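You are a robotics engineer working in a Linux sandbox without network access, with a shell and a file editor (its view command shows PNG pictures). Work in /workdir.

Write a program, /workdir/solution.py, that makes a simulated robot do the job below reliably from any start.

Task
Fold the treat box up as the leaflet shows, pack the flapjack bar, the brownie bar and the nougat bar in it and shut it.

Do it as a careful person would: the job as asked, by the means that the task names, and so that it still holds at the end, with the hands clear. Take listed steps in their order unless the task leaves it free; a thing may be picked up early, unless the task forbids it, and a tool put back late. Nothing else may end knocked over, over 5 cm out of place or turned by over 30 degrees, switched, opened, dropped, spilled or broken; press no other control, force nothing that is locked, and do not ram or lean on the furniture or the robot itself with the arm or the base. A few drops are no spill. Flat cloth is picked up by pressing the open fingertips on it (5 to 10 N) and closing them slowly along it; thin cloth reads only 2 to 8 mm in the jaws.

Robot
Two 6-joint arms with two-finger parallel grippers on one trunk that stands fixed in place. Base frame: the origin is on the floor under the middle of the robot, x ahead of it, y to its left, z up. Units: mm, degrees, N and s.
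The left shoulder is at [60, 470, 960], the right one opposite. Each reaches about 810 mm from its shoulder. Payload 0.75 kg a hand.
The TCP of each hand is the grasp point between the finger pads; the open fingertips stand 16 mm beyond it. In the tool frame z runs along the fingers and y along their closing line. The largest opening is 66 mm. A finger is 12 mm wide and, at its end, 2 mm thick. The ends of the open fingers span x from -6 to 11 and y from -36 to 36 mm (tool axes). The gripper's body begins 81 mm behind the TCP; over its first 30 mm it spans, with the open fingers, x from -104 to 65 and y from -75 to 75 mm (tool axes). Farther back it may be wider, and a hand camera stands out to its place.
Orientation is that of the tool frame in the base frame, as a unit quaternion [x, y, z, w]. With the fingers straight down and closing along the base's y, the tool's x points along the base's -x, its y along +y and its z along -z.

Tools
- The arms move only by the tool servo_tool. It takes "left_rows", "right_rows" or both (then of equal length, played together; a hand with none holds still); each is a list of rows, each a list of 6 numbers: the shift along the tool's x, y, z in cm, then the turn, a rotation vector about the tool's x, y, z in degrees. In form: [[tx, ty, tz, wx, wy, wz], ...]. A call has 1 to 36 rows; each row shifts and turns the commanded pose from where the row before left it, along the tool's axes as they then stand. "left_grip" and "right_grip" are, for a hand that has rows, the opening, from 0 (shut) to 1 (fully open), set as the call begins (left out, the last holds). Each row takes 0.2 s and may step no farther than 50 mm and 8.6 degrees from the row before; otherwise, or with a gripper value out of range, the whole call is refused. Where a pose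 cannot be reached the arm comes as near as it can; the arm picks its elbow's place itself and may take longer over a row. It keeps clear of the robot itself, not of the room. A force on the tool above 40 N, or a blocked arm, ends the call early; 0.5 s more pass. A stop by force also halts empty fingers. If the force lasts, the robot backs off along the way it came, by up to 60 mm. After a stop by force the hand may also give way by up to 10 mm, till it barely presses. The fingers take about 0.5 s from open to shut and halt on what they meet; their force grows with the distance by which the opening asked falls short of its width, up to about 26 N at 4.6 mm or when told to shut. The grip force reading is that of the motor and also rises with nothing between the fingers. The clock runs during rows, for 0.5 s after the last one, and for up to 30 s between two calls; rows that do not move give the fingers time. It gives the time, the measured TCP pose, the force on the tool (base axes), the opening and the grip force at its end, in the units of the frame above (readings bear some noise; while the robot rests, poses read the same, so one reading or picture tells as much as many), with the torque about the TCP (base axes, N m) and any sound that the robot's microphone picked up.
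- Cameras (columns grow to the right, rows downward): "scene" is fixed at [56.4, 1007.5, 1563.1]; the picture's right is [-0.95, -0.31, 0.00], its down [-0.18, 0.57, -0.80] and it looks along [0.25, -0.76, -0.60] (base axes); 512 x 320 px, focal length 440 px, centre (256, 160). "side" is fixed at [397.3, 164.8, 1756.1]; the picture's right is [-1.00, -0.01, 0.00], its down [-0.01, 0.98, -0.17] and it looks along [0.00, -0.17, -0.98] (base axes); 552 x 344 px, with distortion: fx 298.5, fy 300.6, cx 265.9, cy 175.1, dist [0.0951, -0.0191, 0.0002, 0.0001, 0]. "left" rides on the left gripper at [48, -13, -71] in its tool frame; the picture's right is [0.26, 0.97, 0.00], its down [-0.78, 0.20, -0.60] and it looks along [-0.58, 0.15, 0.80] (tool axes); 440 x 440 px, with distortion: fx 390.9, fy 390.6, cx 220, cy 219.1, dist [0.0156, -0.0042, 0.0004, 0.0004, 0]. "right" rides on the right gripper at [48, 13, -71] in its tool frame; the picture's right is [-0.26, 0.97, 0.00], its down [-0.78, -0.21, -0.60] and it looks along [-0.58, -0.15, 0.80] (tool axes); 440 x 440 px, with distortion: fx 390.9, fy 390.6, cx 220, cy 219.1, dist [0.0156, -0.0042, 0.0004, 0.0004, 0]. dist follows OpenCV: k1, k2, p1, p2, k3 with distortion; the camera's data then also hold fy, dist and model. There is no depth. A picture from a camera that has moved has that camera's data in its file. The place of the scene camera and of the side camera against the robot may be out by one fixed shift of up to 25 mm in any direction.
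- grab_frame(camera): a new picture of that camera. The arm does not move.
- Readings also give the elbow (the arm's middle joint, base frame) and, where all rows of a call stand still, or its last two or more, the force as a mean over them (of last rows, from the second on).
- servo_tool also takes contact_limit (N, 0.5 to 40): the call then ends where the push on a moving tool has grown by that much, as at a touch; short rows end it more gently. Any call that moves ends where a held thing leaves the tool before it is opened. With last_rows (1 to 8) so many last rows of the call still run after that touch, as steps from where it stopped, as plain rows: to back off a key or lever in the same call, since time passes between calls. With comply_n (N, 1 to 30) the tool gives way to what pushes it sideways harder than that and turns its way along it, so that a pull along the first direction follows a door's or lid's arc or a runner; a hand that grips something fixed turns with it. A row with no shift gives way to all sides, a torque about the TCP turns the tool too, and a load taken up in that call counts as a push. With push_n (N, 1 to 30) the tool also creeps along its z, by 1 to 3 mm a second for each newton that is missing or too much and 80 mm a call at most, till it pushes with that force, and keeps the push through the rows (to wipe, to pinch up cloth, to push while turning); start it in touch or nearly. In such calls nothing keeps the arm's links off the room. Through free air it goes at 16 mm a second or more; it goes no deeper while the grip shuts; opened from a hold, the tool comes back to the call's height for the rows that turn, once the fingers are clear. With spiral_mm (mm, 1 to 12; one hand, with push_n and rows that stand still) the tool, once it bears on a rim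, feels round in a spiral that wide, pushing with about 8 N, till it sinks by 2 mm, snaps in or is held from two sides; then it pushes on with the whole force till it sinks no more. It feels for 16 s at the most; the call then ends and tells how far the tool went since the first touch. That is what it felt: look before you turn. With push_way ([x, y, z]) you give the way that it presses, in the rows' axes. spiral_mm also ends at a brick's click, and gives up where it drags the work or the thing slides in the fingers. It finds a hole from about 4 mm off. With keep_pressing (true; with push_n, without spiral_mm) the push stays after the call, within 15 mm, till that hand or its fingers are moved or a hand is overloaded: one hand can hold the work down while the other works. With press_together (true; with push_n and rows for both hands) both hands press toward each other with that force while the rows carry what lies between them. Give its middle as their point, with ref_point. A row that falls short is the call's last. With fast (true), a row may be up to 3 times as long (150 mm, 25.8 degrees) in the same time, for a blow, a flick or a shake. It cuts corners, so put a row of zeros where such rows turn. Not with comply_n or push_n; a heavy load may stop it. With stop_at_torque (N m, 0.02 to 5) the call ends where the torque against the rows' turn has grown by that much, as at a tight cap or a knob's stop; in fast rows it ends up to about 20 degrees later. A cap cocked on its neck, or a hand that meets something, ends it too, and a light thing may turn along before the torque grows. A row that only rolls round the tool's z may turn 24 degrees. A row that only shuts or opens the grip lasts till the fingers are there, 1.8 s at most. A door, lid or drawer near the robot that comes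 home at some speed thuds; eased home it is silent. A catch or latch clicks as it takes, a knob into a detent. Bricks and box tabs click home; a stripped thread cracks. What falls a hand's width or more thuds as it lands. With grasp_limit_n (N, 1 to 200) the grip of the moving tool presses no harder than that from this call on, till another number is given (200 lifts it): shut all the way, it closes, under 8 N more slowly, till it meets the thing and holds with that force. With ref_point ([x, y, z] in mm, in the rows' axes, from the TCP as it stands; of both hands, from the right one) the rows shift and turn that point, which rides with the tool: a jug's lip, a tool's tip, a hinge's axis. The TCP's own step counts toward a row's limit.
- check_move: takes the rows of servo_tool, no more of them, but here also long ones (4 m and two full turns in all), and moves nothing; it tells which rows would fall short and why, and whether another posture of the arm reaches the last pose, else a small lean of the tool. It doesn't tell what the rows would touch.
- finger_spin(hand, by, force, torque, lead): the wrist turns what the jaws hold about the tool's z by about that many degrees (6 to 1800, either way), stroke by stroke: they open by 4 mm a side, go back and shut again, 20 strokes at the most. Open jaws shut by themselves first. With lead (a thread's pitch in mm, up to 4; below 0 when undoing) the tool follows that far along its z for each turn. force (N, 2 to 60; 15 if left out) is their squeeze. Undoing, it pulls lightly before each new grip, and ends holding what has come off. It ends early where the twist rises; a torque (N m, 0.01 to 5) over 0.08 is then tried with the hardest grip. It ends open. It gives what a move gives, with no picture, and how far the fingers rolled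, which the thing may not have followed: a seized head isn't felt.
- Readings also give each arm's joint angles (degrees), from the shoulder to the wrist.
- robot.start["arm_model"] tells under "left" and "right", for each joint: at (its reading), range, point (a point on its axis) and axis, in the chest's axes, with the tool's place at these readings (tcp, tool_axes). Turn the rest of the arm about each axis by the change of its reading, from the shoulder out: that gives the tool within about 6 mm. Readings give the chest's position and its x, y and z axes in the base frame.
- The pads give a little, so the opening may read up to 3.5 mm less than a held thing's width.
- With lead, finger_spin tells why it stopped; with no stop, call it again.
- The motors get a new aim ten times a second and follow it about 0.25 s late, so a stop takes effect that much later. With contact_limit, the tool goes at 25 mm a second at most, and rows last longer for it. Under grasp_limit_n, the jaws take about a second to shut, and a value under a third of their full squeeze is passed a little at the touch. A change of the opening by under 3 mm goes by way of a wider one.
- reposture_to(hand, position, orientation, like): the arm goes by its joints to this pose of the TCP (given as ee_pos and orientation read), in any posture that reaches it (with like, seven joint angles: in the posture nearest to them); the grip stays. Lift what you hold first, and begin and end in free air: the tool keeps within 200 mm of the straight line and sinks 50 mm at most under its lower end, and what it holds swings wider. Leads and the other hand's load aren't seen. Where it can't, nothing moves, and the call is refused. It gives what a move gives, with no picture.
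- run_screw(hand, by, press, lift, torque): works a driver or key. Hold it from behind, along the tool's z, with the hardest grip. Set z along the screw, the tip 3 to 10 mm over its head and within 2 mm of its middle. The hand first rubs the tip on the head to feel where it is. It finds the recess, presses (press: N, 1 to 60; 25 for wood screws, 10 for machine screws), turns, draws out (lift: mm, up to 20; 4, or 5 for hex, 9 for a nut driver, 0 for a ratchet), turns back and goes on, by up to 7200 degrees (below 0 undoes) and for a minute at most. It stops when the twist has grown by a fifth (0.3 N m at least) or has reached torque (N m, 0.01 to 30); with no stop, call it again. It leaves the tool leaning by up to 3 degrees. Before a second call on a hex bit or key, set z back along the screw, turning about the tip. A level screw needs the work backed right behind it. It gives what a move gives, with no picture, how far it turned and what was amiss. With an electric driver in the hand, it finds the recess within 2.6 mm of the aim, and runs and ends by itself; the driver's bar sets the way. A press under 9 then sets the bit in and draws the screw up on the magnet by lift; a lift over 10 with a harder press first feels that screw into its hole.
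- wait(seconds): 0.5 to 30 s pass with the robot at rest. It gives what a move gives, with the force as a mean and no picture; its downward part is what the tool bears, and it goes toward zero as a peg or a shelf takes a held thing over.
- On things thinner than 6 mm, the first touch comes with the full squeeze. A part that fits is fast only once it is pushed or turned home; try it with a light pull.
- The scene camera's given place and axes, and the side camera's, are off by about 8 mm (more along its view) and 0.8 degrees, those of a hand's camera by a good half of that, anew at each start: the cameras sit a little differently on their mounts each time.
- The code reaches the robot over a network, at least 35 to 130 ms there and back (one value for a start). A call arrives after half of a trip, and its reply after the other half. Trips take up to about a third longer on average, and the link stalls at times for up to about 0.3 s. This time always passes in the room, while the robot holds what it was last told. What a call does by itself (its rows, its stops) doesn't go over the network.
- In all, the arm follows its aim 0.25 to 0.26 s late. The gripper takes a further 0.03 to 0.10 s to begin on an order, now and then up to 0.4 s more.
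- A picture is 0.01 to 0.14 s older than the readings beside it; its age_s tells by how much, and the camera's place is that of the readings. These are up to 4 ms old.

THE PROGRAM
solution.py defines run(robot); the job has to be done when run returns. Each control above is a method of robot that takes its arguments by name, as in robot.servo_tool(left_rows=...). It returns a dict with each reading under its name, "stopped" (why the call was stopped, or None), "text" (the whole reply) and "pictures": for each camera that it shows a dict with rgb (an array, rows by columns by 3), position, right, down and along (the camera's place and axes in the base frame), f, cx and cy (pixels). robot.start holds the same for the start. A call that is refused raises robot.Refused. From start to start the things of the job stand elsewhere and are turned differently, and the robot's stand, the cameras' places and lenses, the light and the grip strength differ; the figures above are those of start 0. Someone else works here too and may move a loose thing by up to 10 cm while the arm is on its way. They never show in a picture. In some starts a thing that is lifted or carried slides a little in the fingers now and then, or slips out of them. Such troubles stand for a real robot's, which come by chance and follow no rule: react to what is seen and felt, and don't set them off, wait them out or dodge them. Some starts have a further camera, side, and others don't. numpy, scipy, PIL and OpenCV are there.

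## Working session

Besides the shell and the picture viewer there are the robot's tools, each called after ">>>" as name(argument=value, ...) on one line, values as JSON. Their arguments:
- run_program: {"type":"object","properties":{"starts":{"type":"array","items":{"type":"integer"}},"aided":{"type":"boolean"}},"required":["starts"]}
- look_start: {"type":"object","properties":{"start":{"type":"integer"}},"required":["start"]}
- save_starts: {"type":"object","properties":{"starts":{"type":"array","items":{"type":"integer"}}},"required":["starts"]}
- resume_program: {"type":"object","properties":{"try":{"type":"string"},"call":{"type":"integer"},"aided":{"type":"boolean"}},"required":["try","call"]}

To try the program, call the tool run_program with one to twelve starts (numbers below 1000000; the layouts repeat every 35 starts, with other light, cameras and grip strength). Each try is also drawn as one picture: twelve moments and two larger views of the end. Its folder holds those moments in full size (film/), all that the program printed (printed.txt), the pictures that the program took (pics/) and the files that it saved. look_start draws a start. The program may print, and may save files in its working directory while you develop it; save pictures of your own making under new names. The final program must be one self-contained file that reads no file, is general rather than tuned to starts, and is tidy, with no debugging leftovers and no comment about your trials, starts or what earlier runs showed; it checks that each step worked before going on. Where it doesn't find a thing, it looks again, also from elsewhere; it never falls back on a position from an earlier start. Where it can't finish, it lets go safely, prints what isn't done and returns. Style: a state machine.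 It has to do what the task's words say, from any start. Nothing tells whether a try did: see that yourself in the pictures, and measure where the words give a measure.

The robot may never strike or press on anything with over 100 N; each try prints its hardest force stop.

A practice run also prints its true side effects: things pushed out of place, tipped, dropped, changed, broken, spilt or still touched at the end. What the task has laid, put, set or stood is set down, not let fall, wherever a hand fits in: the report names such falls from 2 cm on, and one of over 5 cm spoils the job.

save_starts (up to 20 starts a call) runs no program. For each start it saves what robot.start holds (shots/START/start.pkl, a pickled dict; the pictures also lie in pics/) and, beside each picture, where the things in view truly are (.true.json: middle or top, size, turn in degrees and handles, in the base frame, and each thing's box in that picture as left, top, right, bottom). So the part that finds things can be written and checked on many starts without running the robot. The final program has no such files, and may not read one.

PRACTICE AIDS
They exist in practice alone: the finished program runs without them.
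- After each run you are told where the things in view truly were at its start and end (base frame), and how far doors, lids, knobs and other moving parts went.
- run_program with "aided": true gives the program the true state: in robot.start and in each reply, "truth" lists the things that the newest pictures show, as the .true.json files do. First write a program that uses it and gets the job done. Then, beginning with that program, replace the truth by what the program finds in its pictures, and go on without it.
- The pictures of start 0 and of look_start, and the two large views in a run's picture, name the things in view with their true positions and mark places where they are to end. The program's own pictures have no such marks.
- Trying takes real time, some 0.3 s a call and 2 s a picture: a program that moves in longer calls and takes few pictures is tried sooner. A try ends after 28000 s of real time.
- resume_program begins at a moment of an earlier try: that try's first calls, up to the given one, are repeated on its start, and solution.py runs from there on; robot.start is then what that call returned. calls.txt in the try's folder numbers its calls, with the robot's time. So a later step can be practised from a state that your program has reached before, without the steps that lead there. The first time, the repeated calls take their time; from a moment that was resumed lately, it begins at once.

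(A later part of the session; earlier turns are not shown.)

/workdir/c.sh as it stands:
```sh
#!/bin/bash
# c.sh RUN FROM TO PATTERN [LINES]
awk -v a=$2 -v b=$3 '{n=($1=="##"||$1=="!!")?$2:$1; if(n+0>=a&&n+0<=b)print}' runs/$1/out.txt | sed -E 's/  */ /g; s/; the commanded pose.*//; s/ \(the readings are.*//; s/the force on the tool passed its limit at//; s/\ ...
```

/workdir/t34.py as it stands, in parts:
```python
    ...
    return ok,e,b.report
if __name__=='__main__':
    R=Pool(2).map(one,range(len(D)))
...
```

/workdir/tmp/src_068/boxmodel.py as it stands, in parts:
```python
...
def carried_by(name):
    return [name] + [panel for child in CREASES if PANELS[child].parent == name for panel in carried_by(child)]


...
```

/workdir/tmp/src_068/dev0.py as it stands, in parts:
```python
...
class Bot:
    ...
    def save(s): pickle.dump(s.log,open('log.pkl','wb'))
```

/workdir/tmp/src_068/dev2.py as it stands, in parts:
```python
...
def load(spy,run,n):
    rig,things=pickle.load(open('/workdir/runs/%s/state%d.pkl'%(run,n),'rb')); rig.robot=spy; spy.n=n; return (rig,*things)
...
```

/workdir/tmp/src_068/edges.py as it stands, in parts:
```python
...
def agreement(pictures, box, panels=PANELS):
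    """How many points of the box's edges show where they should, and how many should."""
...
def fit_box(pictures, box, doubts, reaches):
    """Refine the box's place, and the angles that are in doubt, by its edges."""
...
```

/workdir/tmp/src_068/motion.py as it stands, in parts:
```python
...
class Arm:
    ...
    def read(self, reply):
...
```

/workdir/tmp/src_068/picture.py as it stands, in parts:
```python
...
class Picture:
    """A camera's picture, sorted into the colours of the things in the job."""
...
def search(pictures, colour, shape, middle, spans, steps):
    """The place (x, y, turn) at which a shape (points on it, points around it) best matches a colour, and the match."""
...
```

```bash
cd /workdir && cat > t40.py <<'E'
import sys,glob,re
def ang(l): return '/'.join(re.search(r' %s=(-?\d+)'%k,l).group(1).replace('-0','0') if re.search(r' %s=(-?\d+)'%k,l) else '?' for k in 'FTI')
for r in sys.argv[1].split(','):
  for f in sorted(glob.glob('runs/%s_start*/out.txt'%r)):
    L=open(f).read().split('\n'); att=[]; cur=None; st=''
    for i,l in enumerate(L):
        if l.startswith('##'): st=l.split()[2]; cur={}
        if st!='close_front': continue
        if 'stage 66' in l: cur['p']=ang(l)
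        if 'prised' in l: cur['r']=ang(l)
        if 'stage 0 ' in l: cur['s']=ang(l)
        if 'stage 54' in l or 'stage 40' in l: cur['u']=ang(l)
        if 'pinched' in l: cur['pin']=ang(l)+' g'+re.search(r' g (\d+)',l).group(1)
        if ' level ' in l: cur.setdefault('lev',ang(l)); cur['n']=cur.get('n',0)+1
        if 'click' in l: cur['clk']=cur.get('clk',0)+l.count('click')
        if 'front released' in l: cur['end']=ang(l); att.append(cur)
    for k,a in enumerate(att): print(f[5:-8].replace('_start','/') if k==0 else '      ',' '.join('%s %s'%kv for kv in a.items()))
E
python3 t40.py 062,066,068; grep -h '!!' runs/06[0-8]_*/out.txt | sed -E 's/^ *!! [0-9]+ //; s/[0-9.-]+/N/g' | cut -c1-200 | sort | uniq -c | sort -rn | head -20
```

```text
062/10 s 30/63/11 u 91/55/35 pin 89/91/70 g20 lev 90/73/107 n 5 end 52/46/64
       s 52/46/64 u 81/42/69 pin 86/39/100 g36 lev 90/72/108 n 5 end 52/46/65
       s 51/46/65 u 81/42/70 pin 89/65/99 g20 lev 90/72/109 n 5 end 90/71/108
       s 90/71/108 u 90/71/108 pin 90/71/108 g16 lev 90/72/109 n 5 end 52/46/66
       s 52/46/66 u 66/41/66 pin 70/34/78 g41 lev 69/13/99 n 5 end 51/16/99
       s 50/27/66 u 67/38/69 pin 68/28/82 g40 lev 66/13/96 n 5 end 56/16/95
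062/11 s 25/68/9 u 91/80/11 pin 90/97/59 g21 lev 89/78/90 n 5 end 90/78/101
       s 90/78/101 u 90/78/101 pin 90/79/101 g9 clk 2 lev 90/80/100 n 1 end 90/80/99
062/12 s 22/70/9 u 90/84/10 pin 90/97/60 g21 lev 89/87/77 n 5 end 90/79/100
       s 90/79/100 u 90/79/100 pin 90/80/101 g8 clk 2 lev 90/80/100 n 1 end 90/81/98
       s 90/81/98 u 90/81/98 pin 90/81/99 g8 lev 90/82/99 n 1 end 90/82/98
       s 90/82/98 u 90/82/97 pin 90/82/99 g8 lev 90/82/98 n 1 end 90/82/97
       s 90/82/97 u 90/82/97 pin 90/82/99 g9 lev 90/82/99 n 1 end 90/82/97
       s 90/82/97 u 90/82/97 pin 90/82/97 g10 lev 90/82/98 n 1 end 90/82/97
062/21 s 27/63/15 u 91/73/18 pin 90/98/59 g21 lev 89/79/89 n 4 clk 2 end 90/79/100
       s 90/79/100 u 90/79/100 pin 90/79/100 g11 lev 90/80/101 n 1 end 90/80/99
062/34 s 0/7/-2 u 0/7/-2 pin 0/7/-2 g17 lev 0/7/-2 n 5 end 0/7/-1
       s 30/66/8 u 90/83/12 pin 90/98/58 g22 lev 90/70/106 n 3 clk 2 end 90/80/99
       s 90/80/99 u 90/80/99 pin 90/80/99 g22 lev 90/81/100 n 1 end 90/80/99
       s 90/80/99 u 90/80/99 pin 90/80/99 g19 lev 90/81/100 n 1 end 90/80/99
062/5 s 0/0/0 u 0/0/0 pin 0/0/0 g12 lev 0/0/0 n 5 end 0/0/0
       s 0/0/0 u 0/0/0 pin 0/0/0 g14 lev 0/0/0 n 5 end 0/0/0
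       s 1/0/0 u 1/0/0 pin 1/0/0 g19 lev 1/0/0 n 5 end 0/0/0
       s 1/0/0 u 1/0/0 pin 1/0/0 g16 lev 1/0/0 n 5 end 0/0/0
       s 1/0/0 u 1/0/0 pin 1/0/0 g15 lev 1/0/0 n 5 end 0/0/0
       s 0/0/0 u 0/0/0 pin 0/0/0 g15 lev 0/0/0 n 5 end 0/0/0
066/1 u 90/74/104 pin 90/75/105 g8 lev 90/76/105 n 1 clk 2 end 90/79/100
066/20 p 9/26/15 r 0/15/0 s 22/73/9 u 83/90/11 pin 89/94/66 g21 lev 89/87/77 n 3 clk 2 end 90/79/100
066/22 p 7/36/14 r 0/20/0 s 27/72/9 u 90/83/10 pin 90/98/58 g21 lev 89/97/61 n 2 clk 2 end 90/80/99
066/23 p 8/32/15 r 0/16/0 s 25/72/9 u 90/82/10 pin 90/98/58 g21 lev 90/97/60 n 6 clk 2 end 90/79/100
066/24 p 7/32/15 r 0/16/0 s 24/70/9 u 91/63/26 pin 89/97/57 g25 lev 89/93/67 n 2 clk 2 end 90/79/100
066/25 p 5/32/16 r 0/18/4 s 26/71/13 u 91/76/18 pin 90/98/60 g21 lev 89/97/62 n 2 clk 2 end 90/80/99
066/26 p 10/25/15 r 1/12/0 s 21/73/9 u 82/88/10 pin 89/93/67 g20 lev 90/70/110 n 1 clk 2 end 90/79/100
066/28 p 7/32/15 r 0/19/0 s 28/72/9 u 90/83/9 pin 90/98/55 g24 lev 89/97/62 n 2 clk 2 end 90/80/99
066/29 p 3/40/15 r 0/21/3 s 27/70/12 u 91/81/15 pin 90/98/59 g22 lev 89/97/61 n 6 end 90/70/108
       u 90/55/64 pin 89/78/91 g15 lev 90/69/110 n 2 clk 2 end 90/79/100
066/3 p 5/36/15 r 0/18/3 s 28/68/11 u 87/88/14 pin 90/98/59 g21 lev 89/97/61 n 4 clk 2 end 90/79/100
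066/7 p 8/26/15 r 0/14/0 s 24/72/9 u 91/80/12 pin 89/97/61 g21 lev 89/96/63 n 3 clk 2 end 90/80/99
068/22 p 7/30/15 r 0/18/0 s 0/14/-2 u 0/14/-2 pin 0/14/-2 g14 lev 0/14/-2 n 1 end 0/14/-2
       p 18/39/9 r 5/19/0 s 39/56/8 u 92/55/34 pin 88/60/90 g28 lev 90/65/115 n 6 end 52/37/70
       u 107/26/52 pin 91/58/125 g6 lev 90/58/125 n 6 end 45/36/74
       u 95/41/49 pin 95/45/45 g0 lev 95/45/45 n 1 end 57/37/67
       u 108/26/53 pin 119/35/65 g10 lev 119/45/75 n 2 end 62/35/70
       u 115/27/55 pin 122/36/62 g9 lev 123/46/64 n 1 end 65/34/69
068/35 p 1/0/0 r 1/0/0 s 1/0/0 u 1/0/0 pin 1/0/0 g11 lev 1/0/0 n 1 end 1/0/0
       p 11/25/15 r 0/12/0 s 18/74/9 u 80/88/10 pin 85/62/68 g38 end 46/48/31
       u 102/52/22 pin 110/78/19 g0 lev 113/78/19 n 1 end 66/50/29
       u 108/38/27 pin 120/60/25 g0 lev 121/60/25 n 1 end 85/61/33
       u 108/43/29 pin 119/58/26 g5 lev 119/58/26 n 1 end 70/51/27
068/37 p 5/38/15 r 0/20/0 s 30/71/9 u 91/70/22 pin 90/98/59 g21 lev 89/97/61 n 2 clk 2 end 90/80/99
068/39 p 6/37/15 r 0/19/0 s 25/72/9 u 90/88/9 pin 90/98/59 g21 lev 89/96/64 n 3 clk 2 end 90/80/99
068/40 p 7/33/15 r 0/17/0 s 27/70/9 u 91/64/28 pin 89/97/61 g21 lev 89/95/64 n 3 clk 2 end 90/80/99
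068/45 p 8/31/15 r 0/16/0 s 28/70/9 u 91/83/10 pin 90/98/59 g21 lev 89/97/61 n 6 clk 2 end 90/79/100
068/46 p 5/38/15 r 0/20/3 s 29/69/12 u 91/74/19 pin 90/97/59 g22 lev 89/97/61 n 6 end 90/78/101
       u 90/79/100 pin 90/80/100 g8 clk 2 lev 90/80/100 n 1 end 90/80/99
068/47 p 9/25/15 r 0/12/0 s 26/71/9 u 91/82/11 pin 90/98/56 g23 lev 89/97/62 n 3 clk 2 end 90/80/99
068/49 p 8/35/15 r 0/18/0 s 29/71/9 u 90/86/13 pin 90/98/53 g25 lev 89/96/63 n 3 clk 2 end 90/80/99
068/63 p 7/33/15 r 0/18/0 s 27/70/9 u 91/74/17 pin 90/98/52 g25 lev 89/97/62 n 3 clk 2 end 90/80/99
068/66 p 7/34/15 r 0/17/0 s 29/72/9 u 90/76/22 pin 90/98/59 g21 lev 89/96/63 n 3 clk 2 end 90/80/99
068/67 p 6/36/15 r 0/18/0 s 28/72/9 u 92/56/30 pin 88/77/77 g28 lev 90/71/109 n 2 clk 2 end 90/79/100
    100 ["left hand out of reach, approached as far as the arm can: row N (row N: the arm would meet the robot's body; short by N mm and N degrees)"]
     80 ['stopped in row N (left hand): the held thing left the tool; the commanded pose is now the measured one']
     45 ['left hand out of reach, approached as far as the arm can: row N (row N: the arm is stretched; short by N mm and N degrees)']
     37 ['stopped in row N (left hand): the force on the tool passed its limit at N N (the readings are from after the stop); the commanded pose is now the measured one']
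     36 ['heard: click, click']
     18 ['stopped in row N (right hand): the held thing left the tool; the commanded pose is now the measured one']
     11 ['left hand out of reach, approached as far as the arm can: row N (row N: joint N at its end (N is at the shoulder); short by N mm and N degrees)']
      7 ['stopped in row N (right hand): the force on the tool passed its limit at N N (the readings are from after the stop); the commanded pose is now the measured one']
      4 ['right hand out of reach, approached as far as the arm can: row N (row N: the arm is stretched; short by N mm and N degrees)']
      3 ['right hand out of reach, approached as far as the arm can: row N (row N: the arm would meet the other arm; short by N mm and N degrees)']
      2 ['stopped (left hand): the force on the tool passed its limit at N N (the readings are from after the stop); the commanded pose is now the measured one']
      2 ["left hand out of reach, approached as far as the arm can: row N (row N: the arm can't take that pose from this posture; short by N mm and N degrees)"]
      1 ['stopped in row N (left hand): the arm was blocked (hand on something outside); the commanded pose is now the measured one']
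      1 ['left hand out of reach, approached as far as the arm can: row N (row N: the arm would meet the other arm; short by N mm and N degrees)', 'the left wrist leant on something, up to N N', 'stopped in r
      1 ['left hand out of reach, approached as far as the arm can: row N (row N: joint N, N at its end (N is at the shoulder); short by N mm and N degrees)']
      1 ["stopped in row N (left hand): the force on the tool passed its limit at N N (the readings are from after the stop) (hand on the robot's body); the commanded pose is now the measured one"]
```

```bash
cd /workdir && cat src/ears.py src/lid.py
```

```text
from fold import *

# ---------------------------------------------------------------- one hand holds the box down, the other folds

HOLD = (0.0, 0.0, -25.0)


def choose_hold(rig, box, arm, spots, obstacles, swings=(0, 25, -25, 50, -50), shift=np.eye(4), clear=10.0):
    """The best pose, with its cost, in which the open fingertips can press on the card at one of the spots."""
    toward, card = box.place[2] - 90 * np.sign(arm.shoulder[1]), box.raised_points()
    options = [(i / 20 + (swing / 90) ** 2 + (lean / 90) ** 2 + roll / 3600, spot, swing, lean, roll)
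               for (i, spot), swing, lean, roll in product(enumerate(spots), swings, (10, 20, 28, 35, 42), (0, 180))]
    best, least = None, np.inf
    for cost, spot, swing, lean, roll in sorted(options):
        if cost >= least:
            break
        T = tip_pose(apply(box.pose, [*spot, CARD / 2]), leaning(toward + swing, lean, roll), 0, FULL_GAP)
        cost += rig.strain(arm, [lifted(T, 90), T, shift @ T, lifted(shift @ T, 90)], obstacles) + max(clear - finger_room(T, FULL_GAP, card), 0) ** 2 / 25
        if cost < least:
            best, least = T, cost
    return best, least


def choose_pair(rig, box, worker, ways, spots, obstacles, **choices):
    """Of some ways (cost, poses) for the working hand, the best one together with a hold for the other hand."""
    ranked = sorted(((cost + rig.strain(worker, poses[::3] + poses[-1:], obstacles), poses) for cost, poses in ways),
                    key=lambda way: way[0])
    best, least = None, np.inf
    for cost, poses in ranked[:8]:
        if cost >= least:
            break
        taken = np.r_[as_balls(box.raised_points()), swept(worker, poses[::3] + poses[-1:])]
        hold, more = choose_hold(rig, box, rig.other(worker), spots, taken, **choices)
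        if cost + more < least:
            best, least = (poses, hold), cost + more
    if best is None:
        raise Trouble('the two hands find no room at the box')
    return best


def hold_down(rig, arm, T, force=HOLD):
    rig.travel(arm, lifted(T, 55), FULL_GAP)
    rig.move(arm, T, step=14)
    rig.move(arm, force=force)


def let_go(rig, arm):
    rig.move(arm, arm.goal, arm.goal, lifted(arm.goal, 70))


def drag_box(rig, box, place):
    """Press on both ends of the box and slide it over the table."""
    lack = place - box.place
    begin, end = box.pose, on_table(place + np.r_[6 * unit(lack[:2]), np.clip(lack[2] / 4, -1.5, 1.5)], CARD / 2)
    holds = {}
    for arm, ys in ((rig.left, (205, 170, 110)), (rig.right, (-110, -50, -165, -10))):
        spots = [(x, y) for y in ys for x in (0, -40) if y > -80 or sum(box.angles[name] for name in FRONT) < 6]
        holds[arm], _ = choose_hold(rig, box, arm, spots, as_balls(box.raised_points()), shift=end @ inverse(begin))
        if holds[arm] is None:
            raise Trouble('the %s hand cannot slide the box' % arm.name)
    for arm in rig.arms:
        hold_down(rig, arm, holds[arm], (0, 0, -15))
    far, turn = gap_between(begin, end)
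    shifts = [blend(begin, end, s) @ inverse(begin) for s in np.linspace(0, 1, int(max(far / 10, turn / 2)) + 2)]
    rig.play({arm: [(shift @ T, np.r_[4 * unit((shifts[-1] @ T - T)[:2, 3]), -15]) for shift in shifts] for arm, T in holds.items()})
    for arm in rig.arms:
        let_go(rig, arm)
    box.place = np.array(place, float)
    rig.note('dragged')


def ear_pose(hinge, angle, R, clear=0.0):
    """The shut fingers against the outer face of a standing ear, and whether it is their tips that touch it."""
    face = hinge @ frame(R=rot_y(angle))
    spot = apply(face, [-34, 0, -CARD / 2]) - [0, 0, 6]
    T = tip_pose(spot, R)
    corners = np.concatenate([finger_corners(side, 0, back) for back in (0, 30) for side in (1, -1)])
    ahead = (apply(T, corners) - spot) @ face[:3, 2]
    return frame(-face[:3, 2] * (clear + ahead.max())) @ T, ahead.argmax() < len(corners) / 2


def fold_ear(rig, box, name, top):
    """Sweep an ear inward, beyond where it is to stay. The holding hand keeps the side from tipping in."""
    worker = rig.right if 'front' in name else rig.left
    hinge, angle = box.hinge(name), min(box.angles[name], -3)
    x, y = np.sign(PANELS[name].hinge[:2, 3])
    ways = []
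    for swing, lean, roll in product((-35, -10, 15, 40), (15, 28, 40), (0, 45, -45, 90, -90, 135, -135, 180)):
        R = leaning(box.place[2] - y * (90 - x * swing), lean, roll)
        poses, low = zip(*[ear_pose(hinge, a, R) for a in np.linspace(angle, top, 13)])
        ways.append(((lean / 80) ** 2 + abs(roll) / 2000 + 0.15 * low[-4:].count(False), [ear_pose(hinge, angle, R, 9)[0], *poses]))
    poses, hold = choose_pair(rig, box, worker, ways, [(44.5 * x, -y * far) for far in (30, 50, 10, 68)],
                              as_balls(box.raised_points()), swings=(0,), clear=-20)
    hold_down(rig, rig.other(worker), hold)
    rig.travel(worker, lifted(poses[0], 42), 0)
    if rig.move(worker, *poses, step=8):
        rig.wait(SET_TIME)
        rig.note('ear held', worker)
        rig.move(worker, *poses[:max(int(12 * (springs_back_to(top) - 20 - angle) / (top - angle)), 0) or None:-1])
    rig.move(worker, lifted(worker.goal, 60))
    let_go(rig, rig.other(worker))
    rig.note('ear released', worker)
from front import *

# ---------------------------------------------------------------- the back wall and the lid
# Stages of a sweep: the back wall's angle, the lid's angle, mm along the lid to the fingertip, the hand's lean.

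SWEEP = [(46, 3, 138, -60), (55, 6, 135, -60), (60, 9, 95, -60), (68, 14, 55, -55), (85, 25, 55, -45),
         (90, 45, 55, -40), (90, 60, 55, -38)]
IN_TRAY = [(0, -10), (-20, -10), (0, -25)]
TUCK_SPOT = 31.0            # mm down the flap to the fingertip that pushes it in


def on_lid(wall, bend, along, flap=0.0, down=0.0):
    """Distance inward from the back crease, and height, of a point on the outer face of the lid or its flap."""
    turns = np.radians(np.cumsum([wall, bend, flap, -90]))
    lengths = np.array([48.1, along, down, CARD / 2])
    return np.array([-lengths @ np.cos(turns), lengths @ np.sin(turns) - CARD / 2])


def sweep_stages(box, gap):
    """From behind the lid that leans back, along its outer face. A lid that leans forward is met right at its crease."""
    wall, bend = box.angles['back wall'], box.angles['lid']
    if wall + bend > 80:
        return [(*(on_lid(wall, bend, 45) - [40, 0]), -60, 50)] + [
            (*on_lid(*angles, 45), np.interp(sum(angles), (128, 150), (-60, -38)), 50) for angles in np.linspace((wall, bend), (90, 60), 6)]
    return [(*(on_lid(wall, bend, 163) + [inward, -24]), -60, gap) for inward in (-45, 0)] + [
        (*on_lid(*stage[:3]), stage[3], gap) for stage in SWEEP if stage[0] + stage[1] > wall + bend]


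def lift_lid(rig, box, top=78.0):
    """Lift the lid by its flap, so that it stays off the table."""
    arm, hinge = rig.left, box.hinge('back wall')
    flap = box.hinge('lid flap') @ frame(R=rot_y(box.angles['lid flap'] - 90))
    turns = [hinge @ frame(R=rot_y(a)) @ inverse(hinge) for a in np.linspace(0, top - box.angles['back wall'], 10)]
    ways = []
    for side, tilt, lag in product((1, -1), (0, 15, -15, 30, -30), (1.2, 2.0, 2.8)):
        crease = Crease(arm, flap, 0, 0, side, (tilt, tilt))
        ways.append(((tilt / 40) ** 2 + lag, [turn @ crease.pose(0, -lag * i, 0, 14) for i, turn in enumerate(turns)]))
    poses, hold = choose_pair(rig, box, arm, ways, IN_TRAY, NOTHING)
    hold_down(rig, rig.right, hold, (0, 0, -20))
    rig.travel(arm, poses[0] @ frame([0, 0, -35]), 36)
    rig.move(arm, poses[0], step=10)
    rig.move(arm, gap=0, still=3)
    rig.note('flap held', arm)
    if rig.work(arm, *poses, step=15):
        rig.wait(SET_TIME)
        rig.note('raised', arm)
        rig.work(arm, *poses[:4:-1], step=15)
    rig.move(arm, gap=FULL_GAP, still=2)
    rig.move(arm, arm.goal @ frame([0, 0, -50]))
    let_go(rig, rig.right)
    rig.note('back released', arm)


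def raise_back(rig, box):
    arm = rig.left
    poses = easiest_run(rig, arm, box.hinge('back wall'), sweep_stages(box, 0)[:-2])
    hold_down(rig, rig.right, choose_pair(rig, box, arm, [(0, poses)], IN_TRAY, NOTHING)[1], (0, 0, -20))
    rig.travel(arm, poses[0], 0)
    if rig.move(arm, *poses, step=10):
        rig.wait(SET_TIME)
        rig.note('back up', arm)
    rig.move(arm, *poses[:2:-1], poses[0], step=15)
    let_go(rig, rig.right)
    rig.note('back left', arm)


def shut_lid(rig, box):
    """The left hand, astride the lid's crease, brings the lid down while the right hand tucks its flap in."""
    left, right = rig.arms
    flap = min(box.angles['lid flap'], 60)
    path = [(60, angle) for angle in np.linspace(flap, 108, 5)] + [(66, 108), (72, 108), (77, 108), (81, 108)]
    astride = [(37.5, 48 + 37.5 * np.tan(np.radians(90 - bend)), -38, 50) for bend, _ in path + [(90, 0)]]
    poses = easiest_run(rig, left, box.hinge('back wall'), sweep_stages(box, FULL_GAP) + astride)
    sweep, astride = poses[:-len(astride)], poses[-len(astride):]
    spots = [on_lid(90, bend - 2, 163, angle, np.interp(bend, (66, 81), (TUCK_SPOT, 26)) - 3 * (angle == flap)) * [-1, 1]
             + [172 + 4 * (angle - flap) / (108 - flap), 2] for bend, angle in [(50, flap)] + path]
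    tuck = bear_on_front(rig, box, [(8, 58), (-22, 75), (-22, spots[0][1])] + spots)
    rig.travel(left, sweep[0], sweep_stages(box, FULL_GAP)[0][-1])
    going = rig.move(left, *sweep, step=10) and rig.work(left, astride[0], gap=50, force=(0, 0, -4), step=3)
    rig.note('astride', left)
    rig.move(right)
    rig.move(right, *tuck[:4], step=10)
    for A, B, (_, angle) in zip(astride, tuck[4:], path):
        push = box.hinge('front wall')[:3, 0] * (angle - flap) / 9
        going = going and left.lack < 16 and right.lack < 9 and rig.play({
            arm: [(blend(arm.goal, T, s), force) for s in (0.25, 0.5, 0.75, 1)] for arm, T, force in ((left, A, left.force), (right, B, push))})
        rig.note('tuck %.0f' % left.lack, right)
    going = going and left.lack < 16 and right.lack < 9
    rig.move(right, lifted(tuck[1], max(right.goal[2, 3] - tuck[1][2, 3], 0)), step=6)
    rig.note('right out', left)
    if going and rig.move(left, astride[-1], step=2, force=(0, 0, -15), still=2) and rig.move(left, force=(0, 0, -25), still=2):
        rig.wait(SET_TIME)
        rig.note('pressed', left)
    rig.move(left, gap=56)
    rig.move(left, left.goal, left.goal @ frame([0, 0, -25]), frame([0, 50, 50]) @ left.goal, step=12)
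    rig.move(right, lifted(right.goal, 40))
    rig.note('lid released', left)
```

```bash
cd /workdir && ./c.sh 068_start49 660 760 . 60; grep -h "stopped (" -B2 -A2 runs/06[0-8]_*/out.txt | cut -c1-170
```

```text
663 released e [0.9 2.5 0.4] g 63.6/0 F [0 1 -4] [409, 5] 3 LW=96 RW=94 flap=60
667 LOOK [402 7 2] [0.7 -0.5 -0. ] flap=60/60 0.90
## 667 fold_lid_edges t=1325 real 982
## 667 fold_back t=1325 real 982
675 flap held e [0.9 0. -1.4] g 1.8/34 F [-6 3 6] [409, 6] 3 lid=-0 flap=60
677 raised e [0.7 -0.9 0.2] g 1.8/33 F [-7 10 -2] [410, 6] 3 B=71 lid=11 flap=45
681 back released e [0.2 -1.6 0.9] g 65.7/0 F [-1 0 -5] [409, 5] 3 B=29 flap=53
687 LOOK [404 4 2] [3. -3.8 -0.1] R=89/95 F=89/94 T=88/73 B=29/86 lid=0/93 flap=53/62 0.76
693 LOOK [405 4 2] [3.9 -3.4 -0.1] R=89/95 LB=87/82 T=88/73 B=29/86 lid=0/93 flap=53/60 0.70
699 LOOK [404 4 2] [2.6 -3.6 -0. ] T=88/74 B=29/87 lid=0/92 flap=53/60 0.72
## 699 fold_back t=1424 real 1062
699 TROUBLE the two hands find no room at the box [409, 5] 3 lid=-0 flap=53
## 699 recover t=1424 real 1062
705 LOOK [405 4 2] [3.4 -3.9 -0.2] R=89/95 T=88/72 B=29/85 lid=0/94 flap=53/62 0.71
711 LOOK [404 4 2] [2.7 -3.5 0. ] T=88/72 B=29/87 lid=0/92 flap=53/62 0.73
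717 LOOK [405 4 2] [4.1 -3.9 -0.2] R=89/95 T=88/73 B=29/86 lid=0/93 flap=53/62 0.68
## 717 fold_back t=1485 real 1101
719 TROUBLE the two hands find no room at the box [409, 5] 3 lid=-0 flap=53
## 719 recover t=1496 real 1106
723 LOOK [405 3 2] [4.2 -4.3 -0.1] R=89/95 T=88/72 B=29/85 lid=0/94 flap=53/62 0.69
729 LOOK [404 4 2] [2.6 -3.3 -0.1] T=88/72 B=29/87 lid=0/92 flap=53/63 0.74
735 LOOK [405 4 2] [3.5 -3.8 -0.2] R=89/95 T=88/72 B=29/86 lid=0/93 flap=53/62 0.70
## 735 fold_back t=1545 real 1144
737 TROUBLE the two hands find no room at the box [409, 5] 3 lid=-0 flap=53
## 737 recover t=1555 real 1151
741 LOOK [405 4 2] [4.1 -4. -0.1] R=89/95 T=88/71 B=29/85 lid=0/94 flap=53/63 0.70
747 LOOK [403 4 2] [2.3 -3.3 -0. ] T=88/72 B=29/87 lid=0/92 flap=53/63 0.75
753 LOOK [405 3 2] [4. -4.6 -0.3] R=89/95 T=88/72 B=29/85 lid=0/94 flap=53/63 0.69
## 753 fold_back t=1604 real 1186
753 GIVEUP lifting the lid [409, 5] 3 B=29 lid=-0 flap=53
   !! 230 ['stopped in row 1 (left hand): the held thing left the tool; the commanded pose is now the measured one']
231 top 163 50 10.1 e [5.5 3.6 2.5] g 15.0/12 F [ 6  1 31] [394, 81] 1 R=146 RF=-19 RB=-19
   !! 232 ['stopped (left hand): the force on the tool passed its limit at 42 N (the readings are from after the stop); the commanded pose is now the measured one']
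232 held e [6.8 2.8 4.5] g 10.9/2 F [-1  0  2] [394, 81] 1 R=144 RF=-25 RB=-26
238 released e [22.6 -6.7 52.6] g 64.2/0 F [ 5 -6 -4] [390, 78] 0 R=85 RF=-13 RB=-13
--
168 shut 60.2 lean -0.8 e [-0.3  1.  -0.7] g 60.8/8 F [13 -7 29] [386, 66] 5 R=28
169 top 103 49 38.4 e [-4.6 -0.5 -5.1] g 25.9/0 F [-2  5 40] [386, 66] 5 R=119
   !! 170 ['stopped (left hand): the force on the tool passed its limit at 40 N (the readings are from after the stop); the commanded pose is now the measured one']
170 held e [-3.  -0.4 -3.4] g 28.6/0 F [ 2 -2  2] [386, 65] 5 R=115
175 released e [ 19.6 -12.1  58. ] g 65.9/0 F [ 9 -8 -1] [378, 60] 5 R=65
```

```bash
cd /workdir && cat src/picture.py src/edges.py
```

```text
from rig import *

# ---------------------------------------------------------------- pictures

WRAPPERS = ('orange', 'purple', 'blue')


def camera_frame(data):
    axes = np.array([data['right'], data['down'], data['along']], float).T
    return frame(data['position'], Rot.from_matrix(axes).as_matrix())


def nudged(T, change):
    return T @ frame(change[:3], rot_vec(change[3:6]))


def on_table(place, height=0.0):
    return frame([place[0], place[1], TABLE + height], rot_z(place[2]))


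class Picture:
    """A camera's picture, sorted into the colours of the things in the job."""

    def __init__(self, data, camera, cast=None):
        self.data, self.camera = data, camera
        self.focal = np.array([data['f'], data.get('fy', data['f'])])
        self.centre = np.array([data['cx'], data['cy']]) - 0.5
        self.dist = np.zeros(5) if data.get('dist') is None else np.asarray(data['dist'])
        red, green, blue = cv2.split(cv2.GaussianBlur(np.asarray(data['rgb'], np.float32), (0, 0), 1.0) + 6)
        self.light = np.log((red + green + blue) / 3)
        self.warmth = (red - blue) / (red + blue + 8)
        self.tints = np.log(red / green), np.log(green / blue)
        self.dark, self.black = [self.light < np.percentile(self.light, 90) - by for by in (0.75, 1.1)]
        self.sort_colours(cast)

    def sort_colours(self, cast):
        bare, card = ((-0.03, 0.02), (0.2, 0.36)) if cast is None else cast
        a, b = [(self.tints[i] - bare[i]) / (card[i] - bare[i]) * usual for i, usual in enumerate((0.24, 0.35))]
        hue, depth = np.degrees(np.arctan2(b, a)), np.hypot(a, b)
        ruddy = a > 0.25 + 0.38 * b + 0.07 * self.dark
        self.colours = {'orange': (hue > 20) & (hue < 65) & ruddy, 'purple': (hue > -80) & (hue < -35) & (depth > 0.22),
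                        'blue': (hue > -165) & (hue < -115) & (depth > 0.2), 'pink': (abs(hue) < 22) & (depth > 0.15) & ~self.dark,
                        'card': (hue > 42) & (hue < 72) & (depth > 0.22) & ~ruddy & ~self.black,
                        'paper': (0.6 * a + 0.8 * b > 0.028) & (a > -0.03) & ~self.dark, 'table': (depth < 0.1) & ~self.dark}
        self.hidden = cv2.dilate(np.uint8(self.black | (self.dark & (depth < 0.1)) | self.colours['orange']), np.ones((5, 5)))

    def project(self, points, camera=None):
        local = apply(inverse(self.camera if camera is None else camera), points)
        x, y = np.moveaxis(local[..., :2] / np.maximum(local[..., 2:], 1.0), -1, 0)
        k1, k2, p1, p2, k3 = self.dist
        r2 = np.minimum(x * x + y * y, 2)
        scale = 1 + r2 * (k1 + r2 * (k2 + r2 * k3))
        return np.stack([x * (scale + 2 * p1 * y + 2 * p2 * x) + p2 * r2,
                         y * (scale + 2 * p2 * x + 2 * p1 * y) + p1 * r2], -1) * self.focal + self.centre

    def scale_at(self, point):
        """Pixels to the millimetre."""
        return self.focal[0] / np.linalg.norm(self.camera[:3, 3] - point)

    def at(self, image, points):
        """The values of an image where some points show; 0 outside the picture."""
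        column, row = np.moveaxis(np.rint(self.project(points)), -1, 0)
        inside = (row >= 0) & (row < image.shape[0]) & (column >= 0) & (column < image.shape[1])
        return image[(row * inside).astype(int), (column * inside).astype(int)] * inside

    def area_of(self, corners):
        """The pixels in which a convex body shows."""
        outline = cv2.convexHull(np.int32(16 * np.clip(self.project(corners), -2000, 2000)))
        return cv2.fillConvexPoly(np.zeros(self.light.shape, np.uint8), outline, 1, shift=4) > 0

    def vote(self, colour):
        """1 where the colour shows, -1 where another does, and about 0 where an arm may be in the way."""
        shown = np.uint8(self.colours[colour])
        if colour in WRAPPERS:
            for patch in cv2.findContours(cv2.medianBlur(shown, 3), cv2.RETR_EXTERNAL, cv2.CHAIN_APPROX_SIMPLE)[0]:
                cv2.fillConvexPoly(shown, cv2.convexHull(patch), 1)
        return cv2.blur(np.where(shown, 1, np.where(self.dark, -0.1, -1)).astype(np.float32), (3, 3))

    def tints_at(self, points):
        return np.transpose([self.at(tint, points[self.at(~self.dark, points)]) for tint in self.tints])

    def trace(self, kind, points, along, outward, reach):
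        """Look across edges for what the picture shows of them: pixels, directions across and strengths (-1: hidden)."""
        middle = self.project(points)
        across = (self.project(points + along) - middle) @ [[0, -1], [1, 0]]
        across *= (np.sign(np.sum(across * (self.project(points + outward) - middle), 1))
                   / (np.linalg.norm(across, axis=1) + 1e-9))[:, None]
        offsets = np.arange(-reach - 7, reach + 7.1, 0.5)
        where = (middle[:, None] + offsets[:, None] * across[:, None]).transpose(2, 0, 1)[::-1]
        profile = map_coordinates(self.warmth if kind == 'outline' else self.light, where, order=1, cval=np.nan)
        if kind == 'crease':
            strength = gaussian_filter1d(profile - profile[:, [len(offsets) // 2]], 4, order=2) / 0.0004
        else:
            slope = gaussian_filter1d(np.log(np.exp(profile) + 55) if kind == 'finger' else profile, 2, order=1)
            strength = {'outline': -slope / 0.008, 'shade': abs(slope) / 0.008, 'finger': slope / 0.02}[kind]
        in_sight = (map_coordinates(self.hidden, where, order=0, cval=1) == 0)[:, 14:-14] | (kind == 'finger')
        strength, offsets = np.nan_to_num(strength[:, 14:-14]) * in_sight, offsets[14:-14]
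        peaks = (strength[:, 1:-1] >= strength[:, :-2]) & (strength[:, 1:-1] > strength[:, 2:]) & (strength[:, :-2] * strength[:, 2:] > 0)
        best = np.argmax(peaks * strength[:, 1:-1] / (1 + (offsets[1:-1] / reach) ** 2), 1)
        rows = np.arange(len(best))
        before, peak, after = [strength[rows, best + i] for i in range(3)]
        found = offsets[best + 1] + 0.25 * peaks[rows, best] * (before - after) / np.minimum(before - 2 * peak + after, -1e-9)
        return middle + found[:, None] * across, across, np.where(in_sight.all(1) | (peak > 1), peak * peaks[rows, best], -1)


def cast_of(pictures, points):
    """The tints of bare table and of card, judged at points of which a good share shows either."""
    tints = np.concatenate([picture.tints_at(points) for picture in pictures])
    if len(tints) < 50:
        return None
    bands = np.array_split(tints[tints.sum(1).argsort()], 10)
    bare, card = np.median(bands[1], 0), np.median(bands[-2], 0)
    return (bare, card) if (card - bare).min() > 0.08 else None


def search(pictures, colour, shape, middle, spans, steps):
    """The place (x, y, turn) at which a shape (points on it, points around it) best matches a colour, and the match."""
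    points = np.concatenate(shape)
    weights = np.repeat([1, -1], [len(part) for part in shape]) / len(points)
    votes, spans, steps = [picture.vote(colour) for picture in pictures], np.array(spans, float), np.array(steps, float)
    for _ in range(3):
        xs, ys, turns = [m + np.arange(-span, span + 1e-6, step) for m, span, step in zip(middle, spans, steps)]
        spots = grid_points(xs, ys) + [0, 0, TABLE]
        scores = np.array([np.mean([picture.at(vote, spots[:, None] + points @ rot_z(turn).T) @ weights
                                    for picture, vote in zip(pictures, votes)], 0) for turn in turns])
        turn, spot = np.unravel_index(scores.argmax(), scores.shape)
        middle, spans, steps = np.r_[spots[spot, :2], turns[turn]], steps * 4 / 3, steps / 3
    return middle, scores.max()


def climb(merit, place):
    """The place (x, y, turn) near the one given that has the most merit."""
    best = merit(place)
    for step in (6, 2, 0.7):
        for _ in range(20):
            value, near = max(((merit(place + by), place + by) for by in product((-step, 0, step), repeat=3)), key=lambda pair: pair[0])
            if value <= best:
                break
            best, place = value, near
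    return place


def grid_points(xs, ys):
    return np.array(list(product(xs, ys, [0.0])))


def refine(misses, count, doubts, noise):
    """The change of some values that makes the misses (pixels) least, the weight of that evidence, and the misses left."""
    start = misses(np.zeros(count))
    slopes = np.array([(misses(step * 0.01) - start) / 0.01 for step in np.eye(count)]).T
    change = np.zeros(count)
    for _ in range(6):
        weighted = slopes.T / (noise ** 2 + (start + slopes @ change) ** 2)
        change = -np.linalg.solve(weighted @ slopes + np.diag(np.asarray(doubts, float) ** -2), weighted @ start)
    return change, weighted @ slopes, start + slopes @ change
from picture import *

# ---------------------------------------------------------------- the box in pictures

def blank_map():
    """The number (from 1) of the panel at each square millimetre of the flat blank."""
    numbers = np.zeros((1000, 1000), np.uint8)
    for number, panel in enumerate(PANELS.values()):
        cv2.fillPoly(numbers, [np.int32(np.rint(panel.outline[:, :2] + 500))], number + 1)
    return numbers


def panel_at(points):
    column, row = np.moveaxis(np.clip(np.rint(points[..., :2] + 500), 0, 999).astype(int), -1, 0)
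    return BLANK_MAP[row, column]


def blank_edges(step=5.0):
    """Rows of: panel, whether on its crease, a point on its edge, the direction along it and the direction out."""
    rows = []
    for number, (name, panel) in enumerate(PANELS.items()):
        children = [i + 1 for i, other in enumerate(PANELS.values()) if other.parent == name]
        for a, b in zip(panel.outline, np.roll(panel.outline, -1, 0)):
            along, count = unit(b - a), int(np.linalg.norm(b - a) / step)
            outward = np.cross(along, [0, 0, 1])
            for point in np.linspace(a, b, 2 * count + 1)[1::2]:
                if panel_at(point + 2 * outward) not in children:
                    on_crease = panel.parent is not None and abs(apply(inverse(panel.hinge), point)[0]) < 0.1
                    rows.append([number, on_crease, *point, *along, *outward])
    return np.array(rows)


BLANK_MAP = blank_map()
BLANK_EDGES = blank_edges()
NEAR_BLANK = grid_points(np.arange(-420, 420, 20.0), np.arange(-420, 480, 20.0)) @ rot_z(20)


def shape_of(inside):
    """Of the points near the blank, those inside a figure and those just around it."""
    return NEAR_BLANK[inside], NEAR_BLANK[~inside & (cdist(NEAR_BLANK, NEAR_BLANK[inside]).min(1) < 30)]


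BLANK_SHAPE = shape_of(panel_at(NEAR_BLANK) > 0)


def hits_card(frames, eye, points, within=np.inf):
    """Whether the lines of sight to some points meet the card, up to so many times their length."""
    hit = np.zeros(len(points), bool)
    for number, T in enumerate(frames):
        start, ways = apply(inverse(T), eye), (points - eye) @ T[:3, :3]
        share = -start[2] / (ways[:, 2] + 1e-9)
        hit |= (share > 0) & (share < within) & (panel_at(start + share[:, None] * ways) == number + 1)
    return hit


def frames_of(box):
    return np.array(list(panel_frames(box.pose, box.angles).values()))


def trace_box(picture, box, reach, kinds, panels=PANELS):
    """The box's edges as found near where they should show: panel, point on it, pixel, direction across, strength, kind."""
    frames, eye = frames_of(box), picture.camera[:3, 3]
    edges = BLANK_EDGES[np.array([name in panels for name in PANELS])[BLANK_EDGES[:, 0].astype(int)]]
    panel, on_crease = edges[:, 0].astype(int), edges[:, 1] > 0
    turns = frames[panel, :3, :3]
    points, along, outward = [np.einsum('nij,nj->ni', turns, edges[:, i:i + 3]) for i in (2, 5, 8)]
    points += frames[panel, :3, 3]
    sight, normal = points - eye, turns[:, :, 2]
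    far = np.linalg.norm(sight, axis=1)
    aside = np.cross(along, sight)
    aside *= (np.sign(np.sum(aside * outward, 1)) / np.linalg.norm(aside, axis=1))[:, None]
    clear = ~hits_card(frames, eye, points + aside * (3 + 3 * far / picture.focal[0])[:, None])
    flat = np.array([name in WIDE_CREASES and abs(box.angles[name]) < 4 for name in PANELS])[panel]
    folded = np.array([name in CREASES and abs(box.angles[name]) > 25 for name in PANELS])[panel]
    facing = np.where(on_crease, -np.sum(normal * sight, 1), np.sum(normal * aside, 1))
    offset = CARD / 2 * np.where((on_crease & clear)[:, None], aside, normal * np.sign(facing)[:, None])
    seen = ~hits_card(frames, eye, points + offset, 1 - 6 / far)
    sorts = {'outline': clear, 'crease': on_crease & flat & ~clear,
             'shade': ~clear & np.where(on_crease, folded, points[:, 2] > TABLE + 10)}
    found = []
    for kind in kinds:
        use = np.flatnonzero(seen & sorts[kind])
        pixels, across, strength = picture.trace(kind, (points + offset)[use], along[use], aside[use], reach)
        local = edges[use, 2:5] + np.einsum('nji,nj->ni', turns[use], offset[use])
        found.append(np.c_[panel[use], local, pixels, across, strength, np.full(len(use), kind == 'shade')][strength >= 0])
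    return np.concatenate(found)


WIDE_CREASES = [name for name in CREASES if name not in FRONT]


def edge_misses(picture, camera, frames, found):
    T = frames[found[:, 0].astype(int)]
    points = np.einsum('nij,nj->ni', T[:, :3, :3], found[:, 1:4]) + T[:, :3, 3]
    return np.sum((picture.project(points, camera) - found[:, 4:6]) * found[:, 6:8], 1)


def place_camera(picture, box, roughly_known):
    """Put a picture's camera where the flat blank shows it to be. Gives the weight of that evidence, or None."""
    if roughly_known:
        seeming, _ = search([picture], 'card', BLANK_SHAPE, box.place, (60, 60, 9), (12, 12, 3))
        picture.camera = box.pose @ inverse(on_table(seeming, CARD / 2)) @ picture.camera
    frames, scale = frames_of(box), picture.scale_at(box.pose[:3, 3])
    for reach in np.maximum(np.array([16, 10] * roughly_known + [7, 4, 4]) * min(scale, 1.1), 2.5):
        found = trace_box(picture, box, reach, ['outline'] + ['crease'] * bool(reach < 8 and scale > 0.7))
        found = found[found[:, 8] > 1]
        if len(found) < 50:
            return None
        change, weight, left = refine(lambda x: edge_misses(picture, nudged(picture.camera, x), frames, found),
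                                      6, [10, 10, 10, 2, 2, 2], reach / 5)
        picture.camera = nudged(picture.camera, change)
    picture.report = (len(found), np.median(np.abs(left)))
    return weight if np.median(np.abs(left)) < 0.6 else None


def agreement(pictures, box, panels=PANELS):
    """How many points of the box's edges show where they should, and how many should."""
    frames, shown, due = frames_of(box), 0.0, 1e-6
    for picture in pictures:
        found = trace_box(picture, box, 4, ('outline', 'shade'), panels)
        worth = np.where(found[:, 9] > 0, 0.5, 1)
        shown += worth @ ((found[:, 8] > 1) * np.exp(-(edge_misses(picture, picture.camera, frames, found) / 2.5) ** 2))
        due += worth.sum()
    return shown, due


def fit_box(pictures, box, doubts, reaches):
    """Refine the box's place, and the angles that are in doubt, by its edges."""
    def changed(change):
        return box.but(box.place + change[:3], {name: box.angles[name] + by for name, by in zip(doubts, change[3:])})

    def misses(change):
        frames = frames_of(changed(change))
        return np.concatenate([edge_misses(picture, picture.camera, frames, rows) * (rows[:, 8] > 1) / (1 + rows[:, 9])
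                               for picture, rows in zip(pictures, found)])

    scales = [picture.scale_at(box.pose[:3, 3]) for picture in pictures]
    for reach in reaches:
        found = [trace_box(picture, box, max(reach * scale, 2.5), ['outline'] + ['shade', 'crease'][:(reach < 7) * (1 + (scale > 0.7))])
                 for picture, scale in zip(pictures, scales)]
        box = changed(refine(misses, 3 + len(doubts), [10, 10, 3, *doubts.values()], reach / 5)[0])
    return box


def track_box(pictures, box, loose, spans=(48, 48, 9)):
    """The box as the pictures show it: a little elsewhere, and each loose group of panels at one of some angles."""
    shadow = hits_card(frames_of(box), pictures[0].camera[:3, 3], apply(box.pose, NEAR_BLANK))
    place, _ = search(pictures[:1], 'card', shape_of(shadow), box.place, spans, (12, 12, 3))
    box = max((fit_box(pictures, guess, {}, (12, 8, 5)) for guess in (box, box.but(place))), key=lambda b: agreement(pictures, b)[0])
    for group in loose:
        moving = [name for name in PANELS if any(name in carried_by(first) for first in group)]
        box = max((box.but(box.place, dict(zip(group, angles))) for angles in product(*group.values())),
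                  key=lambda b: np.dot(agreement(pictures, b, moving), (1, -0.3)))
    doubts = {name: 1.0 for name in CREASES if box.angles[name] > 10}
    return fit_box(pictures, box, {**doubts, **{name: 8.0 for group in loose for name in group}}, (5, 4, 3))


def fingertip_edges():
    """Points on the open fingers' outline, with the directions along and out of it (tool frame)."""
    rows = []
    for s in (1, -1):
        rows += [[x, s * 33, 16, 1, 0, 0, 0, -s, 1] for x in np.linspace(0.6, 6.4, 8)]
        for corner, along, outward, length in (([-1.3, s * 33, 16], [-0.352, s * 0.096, -1], [-1, -s, 0], 24),
                                               ([8.4, s * 35.5, 16], [0.212, s * 0.409, -1], [1, 0, 0], 12)):
            rows += [[*(corner + back * np.array(along)), *along, *outward] for back in np.linspace(2, length, 10)]
    return np.split(np.array(rows), 3, axis=1)


def place_on_hand(picture):
    """Put a picture's camera where the open fingers show it to be on the hand. Gives the weight of that evidence."""
    points, along, outward = fingertip_edges()
    for reach in (60, 40, 25, 15, 8, 4, 3):
        pixels, across, strength = picture.trace('finger', points, along, outward, reach)
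        change, weight, left = refine(lambda x: np.sum((picture.project(points, nudged(picture.camera, x)) - pixels) * across, 1)
                                      * (strength > 1), 6, [4, 4, 4, *[0.05 if reach > 10 else 0.2] * 3], reach / 4)
        picture.camera = nudged(picture.camera, change)
    picture.report = np.mean((strength > 1) & (np.abs(left) < 0.7))
    return weight if np.mean((strength > 1) & (np.abs(left) < 0.7)) > 0.7 else None
```

```bash
cd /workdir && python3 - <<'E'
import sys,pickle; sys.path.insert(0,'src')
from job import *
from PIL import Image
d=pickle.load(open('runs/068_start49/look687.pkl','rb'))
ims=[p[0]['rgb'] for p in d['pics']]
W=np.zeros((440,440+512,3),np.uint8); W[:,:440]=ims[0]; W[:320,440:]=ims[1]
Image.fromarray(W).save('tmp/a.png')
E
```

```text
(no output)
```

View /workdir/tmp/a.png

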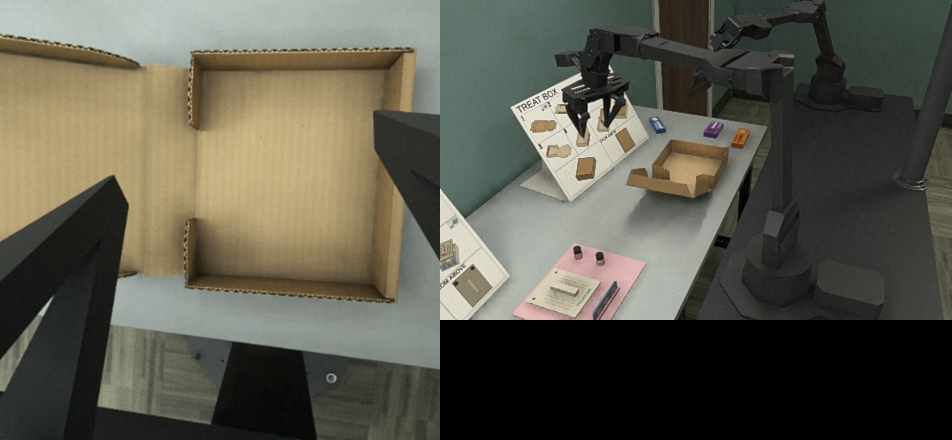

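```bash
cd /workdir && cat > t41.py <<'E'
import sys,pickle,glob,time; sys.path.insert(0,'src')
from job import *
import edges
from multiprocessing import Pool
def load(f):
    d=pickle.load(open(f,'rb')); return d,[Picture(*p) for p in d['pics']]
def variants(f):
    d,pictures=load(f)
    if not any('lid' in g for g in d['tag']): return None
    box=d['before']; t=d['truth']
    box=fit_box(pictures,box.but(t.place),{},(5,))
    group=[g for g in d['tag'] if 'lid' in g][0]
    moving = [name for name in PANELS if any(name in carried_by(first) for first in group)]
    out=[]
    for panels in (moving,PANELS):
        t0=time.time()
        sc=[(np.dot(agreement(pictures,box.but(box.place,dict(zip(group,a))),panels),(1,-.3)),a) for a in product(*group.values())]
        good=max(s for s in sc if abs(s[1][0]-t.angles['back wall'])<13 and abs(sum(s[1])-t.angles['back wall']-t.angles['lid'])<12)
        bad=max(s for s in sc if abs(sum(s[1])-t.angles['back wall']-t.angles['lid'])>25)
        out.append('%4d %-9s'%(good[0]-bad[0],bad[1]))
    return f[5:-4].replace('_start','/')+' %d/%d '%(t.angles['back wall'],t.angles['lid'])+' | '.join(out)+' %.1fs'%(time.time()-t0)
if __name__=='__main__':
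    fs=[f for f in sorted(glob.glob('runs/068_*/look*.pkl')) if int(f.split('look')[1][:-4])>600]
    with Pool(2) as p:
        for r in p.imap(variants,fs):
            if r: print(r)
E
OMP_NUM_THREADS=1 OPENBLAS_NUM_THREADS=1 timeout 570 python3 t41.py
```

```text
068/35/look1002 40/0   88 (6, 60)   |   87 (6, 60)   1.6s
068/35/look965 28/0   85 (30, 40)  |   85 (30, 40)  1.6s
068/35/look971 28/0  116 (12, 50)  |  116 (12, 50)  1.5s
068/35/look976 28/0  107 (6, 50)   |  107 (6, 50)   1.6s
068/35/look991 40/0   66 (36, 30)  |   66 (36, 30)  1.7s
068/35/look997 40/0  107 (30, 40)  |  107 (30, 40)  1.5s
068/37/look789 28/0   97 (84, 90)  |   98 (6, 50)   1.7s
068/37/look805 40/0   81 (36, 30)  |   81 (36, 30)  1.7s
068/37/look904 87/94    5 (90, 50)  |   42 (90, 30)  1.6s
068/37/look910 87/94   45 (90, 60)  |  101 (90, 60)  1.5s
068/37/look915 87/94   38 (90, 60)  |   73 (90, 60)  1.8s
068/39/look800 28/0   69 (84, 90)  |   89 (84, 90)  1.5s
068/39/look816 40/0   51 (90, 80)  |   68 (6, 60)   1.7s
068/39/look822 40/0   -1 (84, 90)  |   83 (84, 90)  1.5s
068/39/look947 88/94   25 (84, 70)  |   44 (66, 90)  1.7s
068/39/look953 88/94   98 (90, 60)  |  209 (60, 0)   1.6s
068/40/look810 28/0   74 (24, 30)  |   74 (24, 30)  1.5s
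068/40/look826 40/0   69 (36, 30)  |   69 (36, 30)  1.6s
068/40/look958 87/94   52 (84, 70)  |   73 (90, 30)  1.7s
068/40/look964 87/94   67 (90, 60)  |  144 (90, 60)  1.5s
068/45/look1033 87/94   28 (84, 70)  |   46 (84, 30)  1.5s
068/45/look1039 87/94   97 (84, 70)  |  133 (54, 0)   1.6s
068/45/look845 28/0   66 (84, 90)  |   96 (84, 90)  1.6s
068/45/look861 40/0   59 (90, 90)  |   93 (90, 90)  1.6s
068/46/look767 28/0   23 (24, 30)  |   23 (24, 30)  1.4s
068/46/look783 40/0   45 (84, 90)  |   62 (6, 60)   1.5s
068/46/look878 88/94   35 (84, 70)  |   22 (54, 0)   1.5s
068/46/look884 88/94   91 (90, 60)  |  142 (60, 20)  1.6s
068/47/look811 26/0   31 (84, 90)  |   73 (90, 90)  1.6s
068/47/look826 40/0   29 (84, 90)  |   59 (90, 90)  1.8s
068/47/look840 42/3   61 (90, 90)  |   86 (90, 90)  1.5s
068/47/look942 88/94   56 (90, 50)  |   92 (48, 0)   1.5s
068/47/look948 88/94   67 (90, 60)  |  126 (90, 60)  1.4s
068/49/look687 29/0  -26 (90, 90)  |   -7 (90, 90)  1.6s
068/49/look693 29/0   13 (90, 90)  |   38 (90, 90)  1.4s
068/49/look699 29/0  -34 (90, 90)  |   -3 (90, 90)  1.5s
068/49/look705 29/0  -34 (90, 90)  |  -26 (90, 90)  1.5s
068/49/look711 29/0  -39 (90, 90)  |  -23 (90, 90)  1.4s
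068/49/look717 29/0   16 (90, 90)  |   39 (90, 90)  1.5s
068/49/look723 29/0   -9 (90, 90)  |    8 (90, 90)  1.5s
068/49/look729 29/0  -39 (90, 90)  |  -26 (90, 90)  1.4s
068/49/look735 29/0  -29 (90, 90)  |  -18 (90, 90)  1.5s
068/49/look741 29/0  -11 (90, 90)  |    5 (90, 90)  1.4s
068/49/look747 29/0  -46 (90, 90)  |  -40 (90, 90)  1.6s
068/49/look753 29/0   13 (90, 90)  |   38 (90, 90)  1.4s
068/63/look716 28/2   85 (6, 50)   |   85 (6, 50)   1.7s
068/63/look732 40/2   95 (30, 40)  |   95 (30, 40)  1.6s
068/66/look777 28/0   60 (84, 90)  |  100 (90, 90)  1.4s
068/66/look793 40/0   25 (90, 90)  |   61 (90, 90)  1.4s
068/66/look894 88/94   40 (84, 70)  |   73 (84, 30)  1.5s
068/66/look900 88/94   96 (84, 70)  |  187 (54, 0)   1.4s
068/67/look718 28/0    6 (84, 90)  |   33 (90, 90)  1.5s
068/67/look734 40/0   14 (90, 90)  |   50 (90, 90)  1.6s
068/67/look833 87/94   42 (84, 70)  |   97 (42, 10)  1.5s
068/67/look839 87/94   77 (84, 70)  |  192 (42, 0)   1.5s
```

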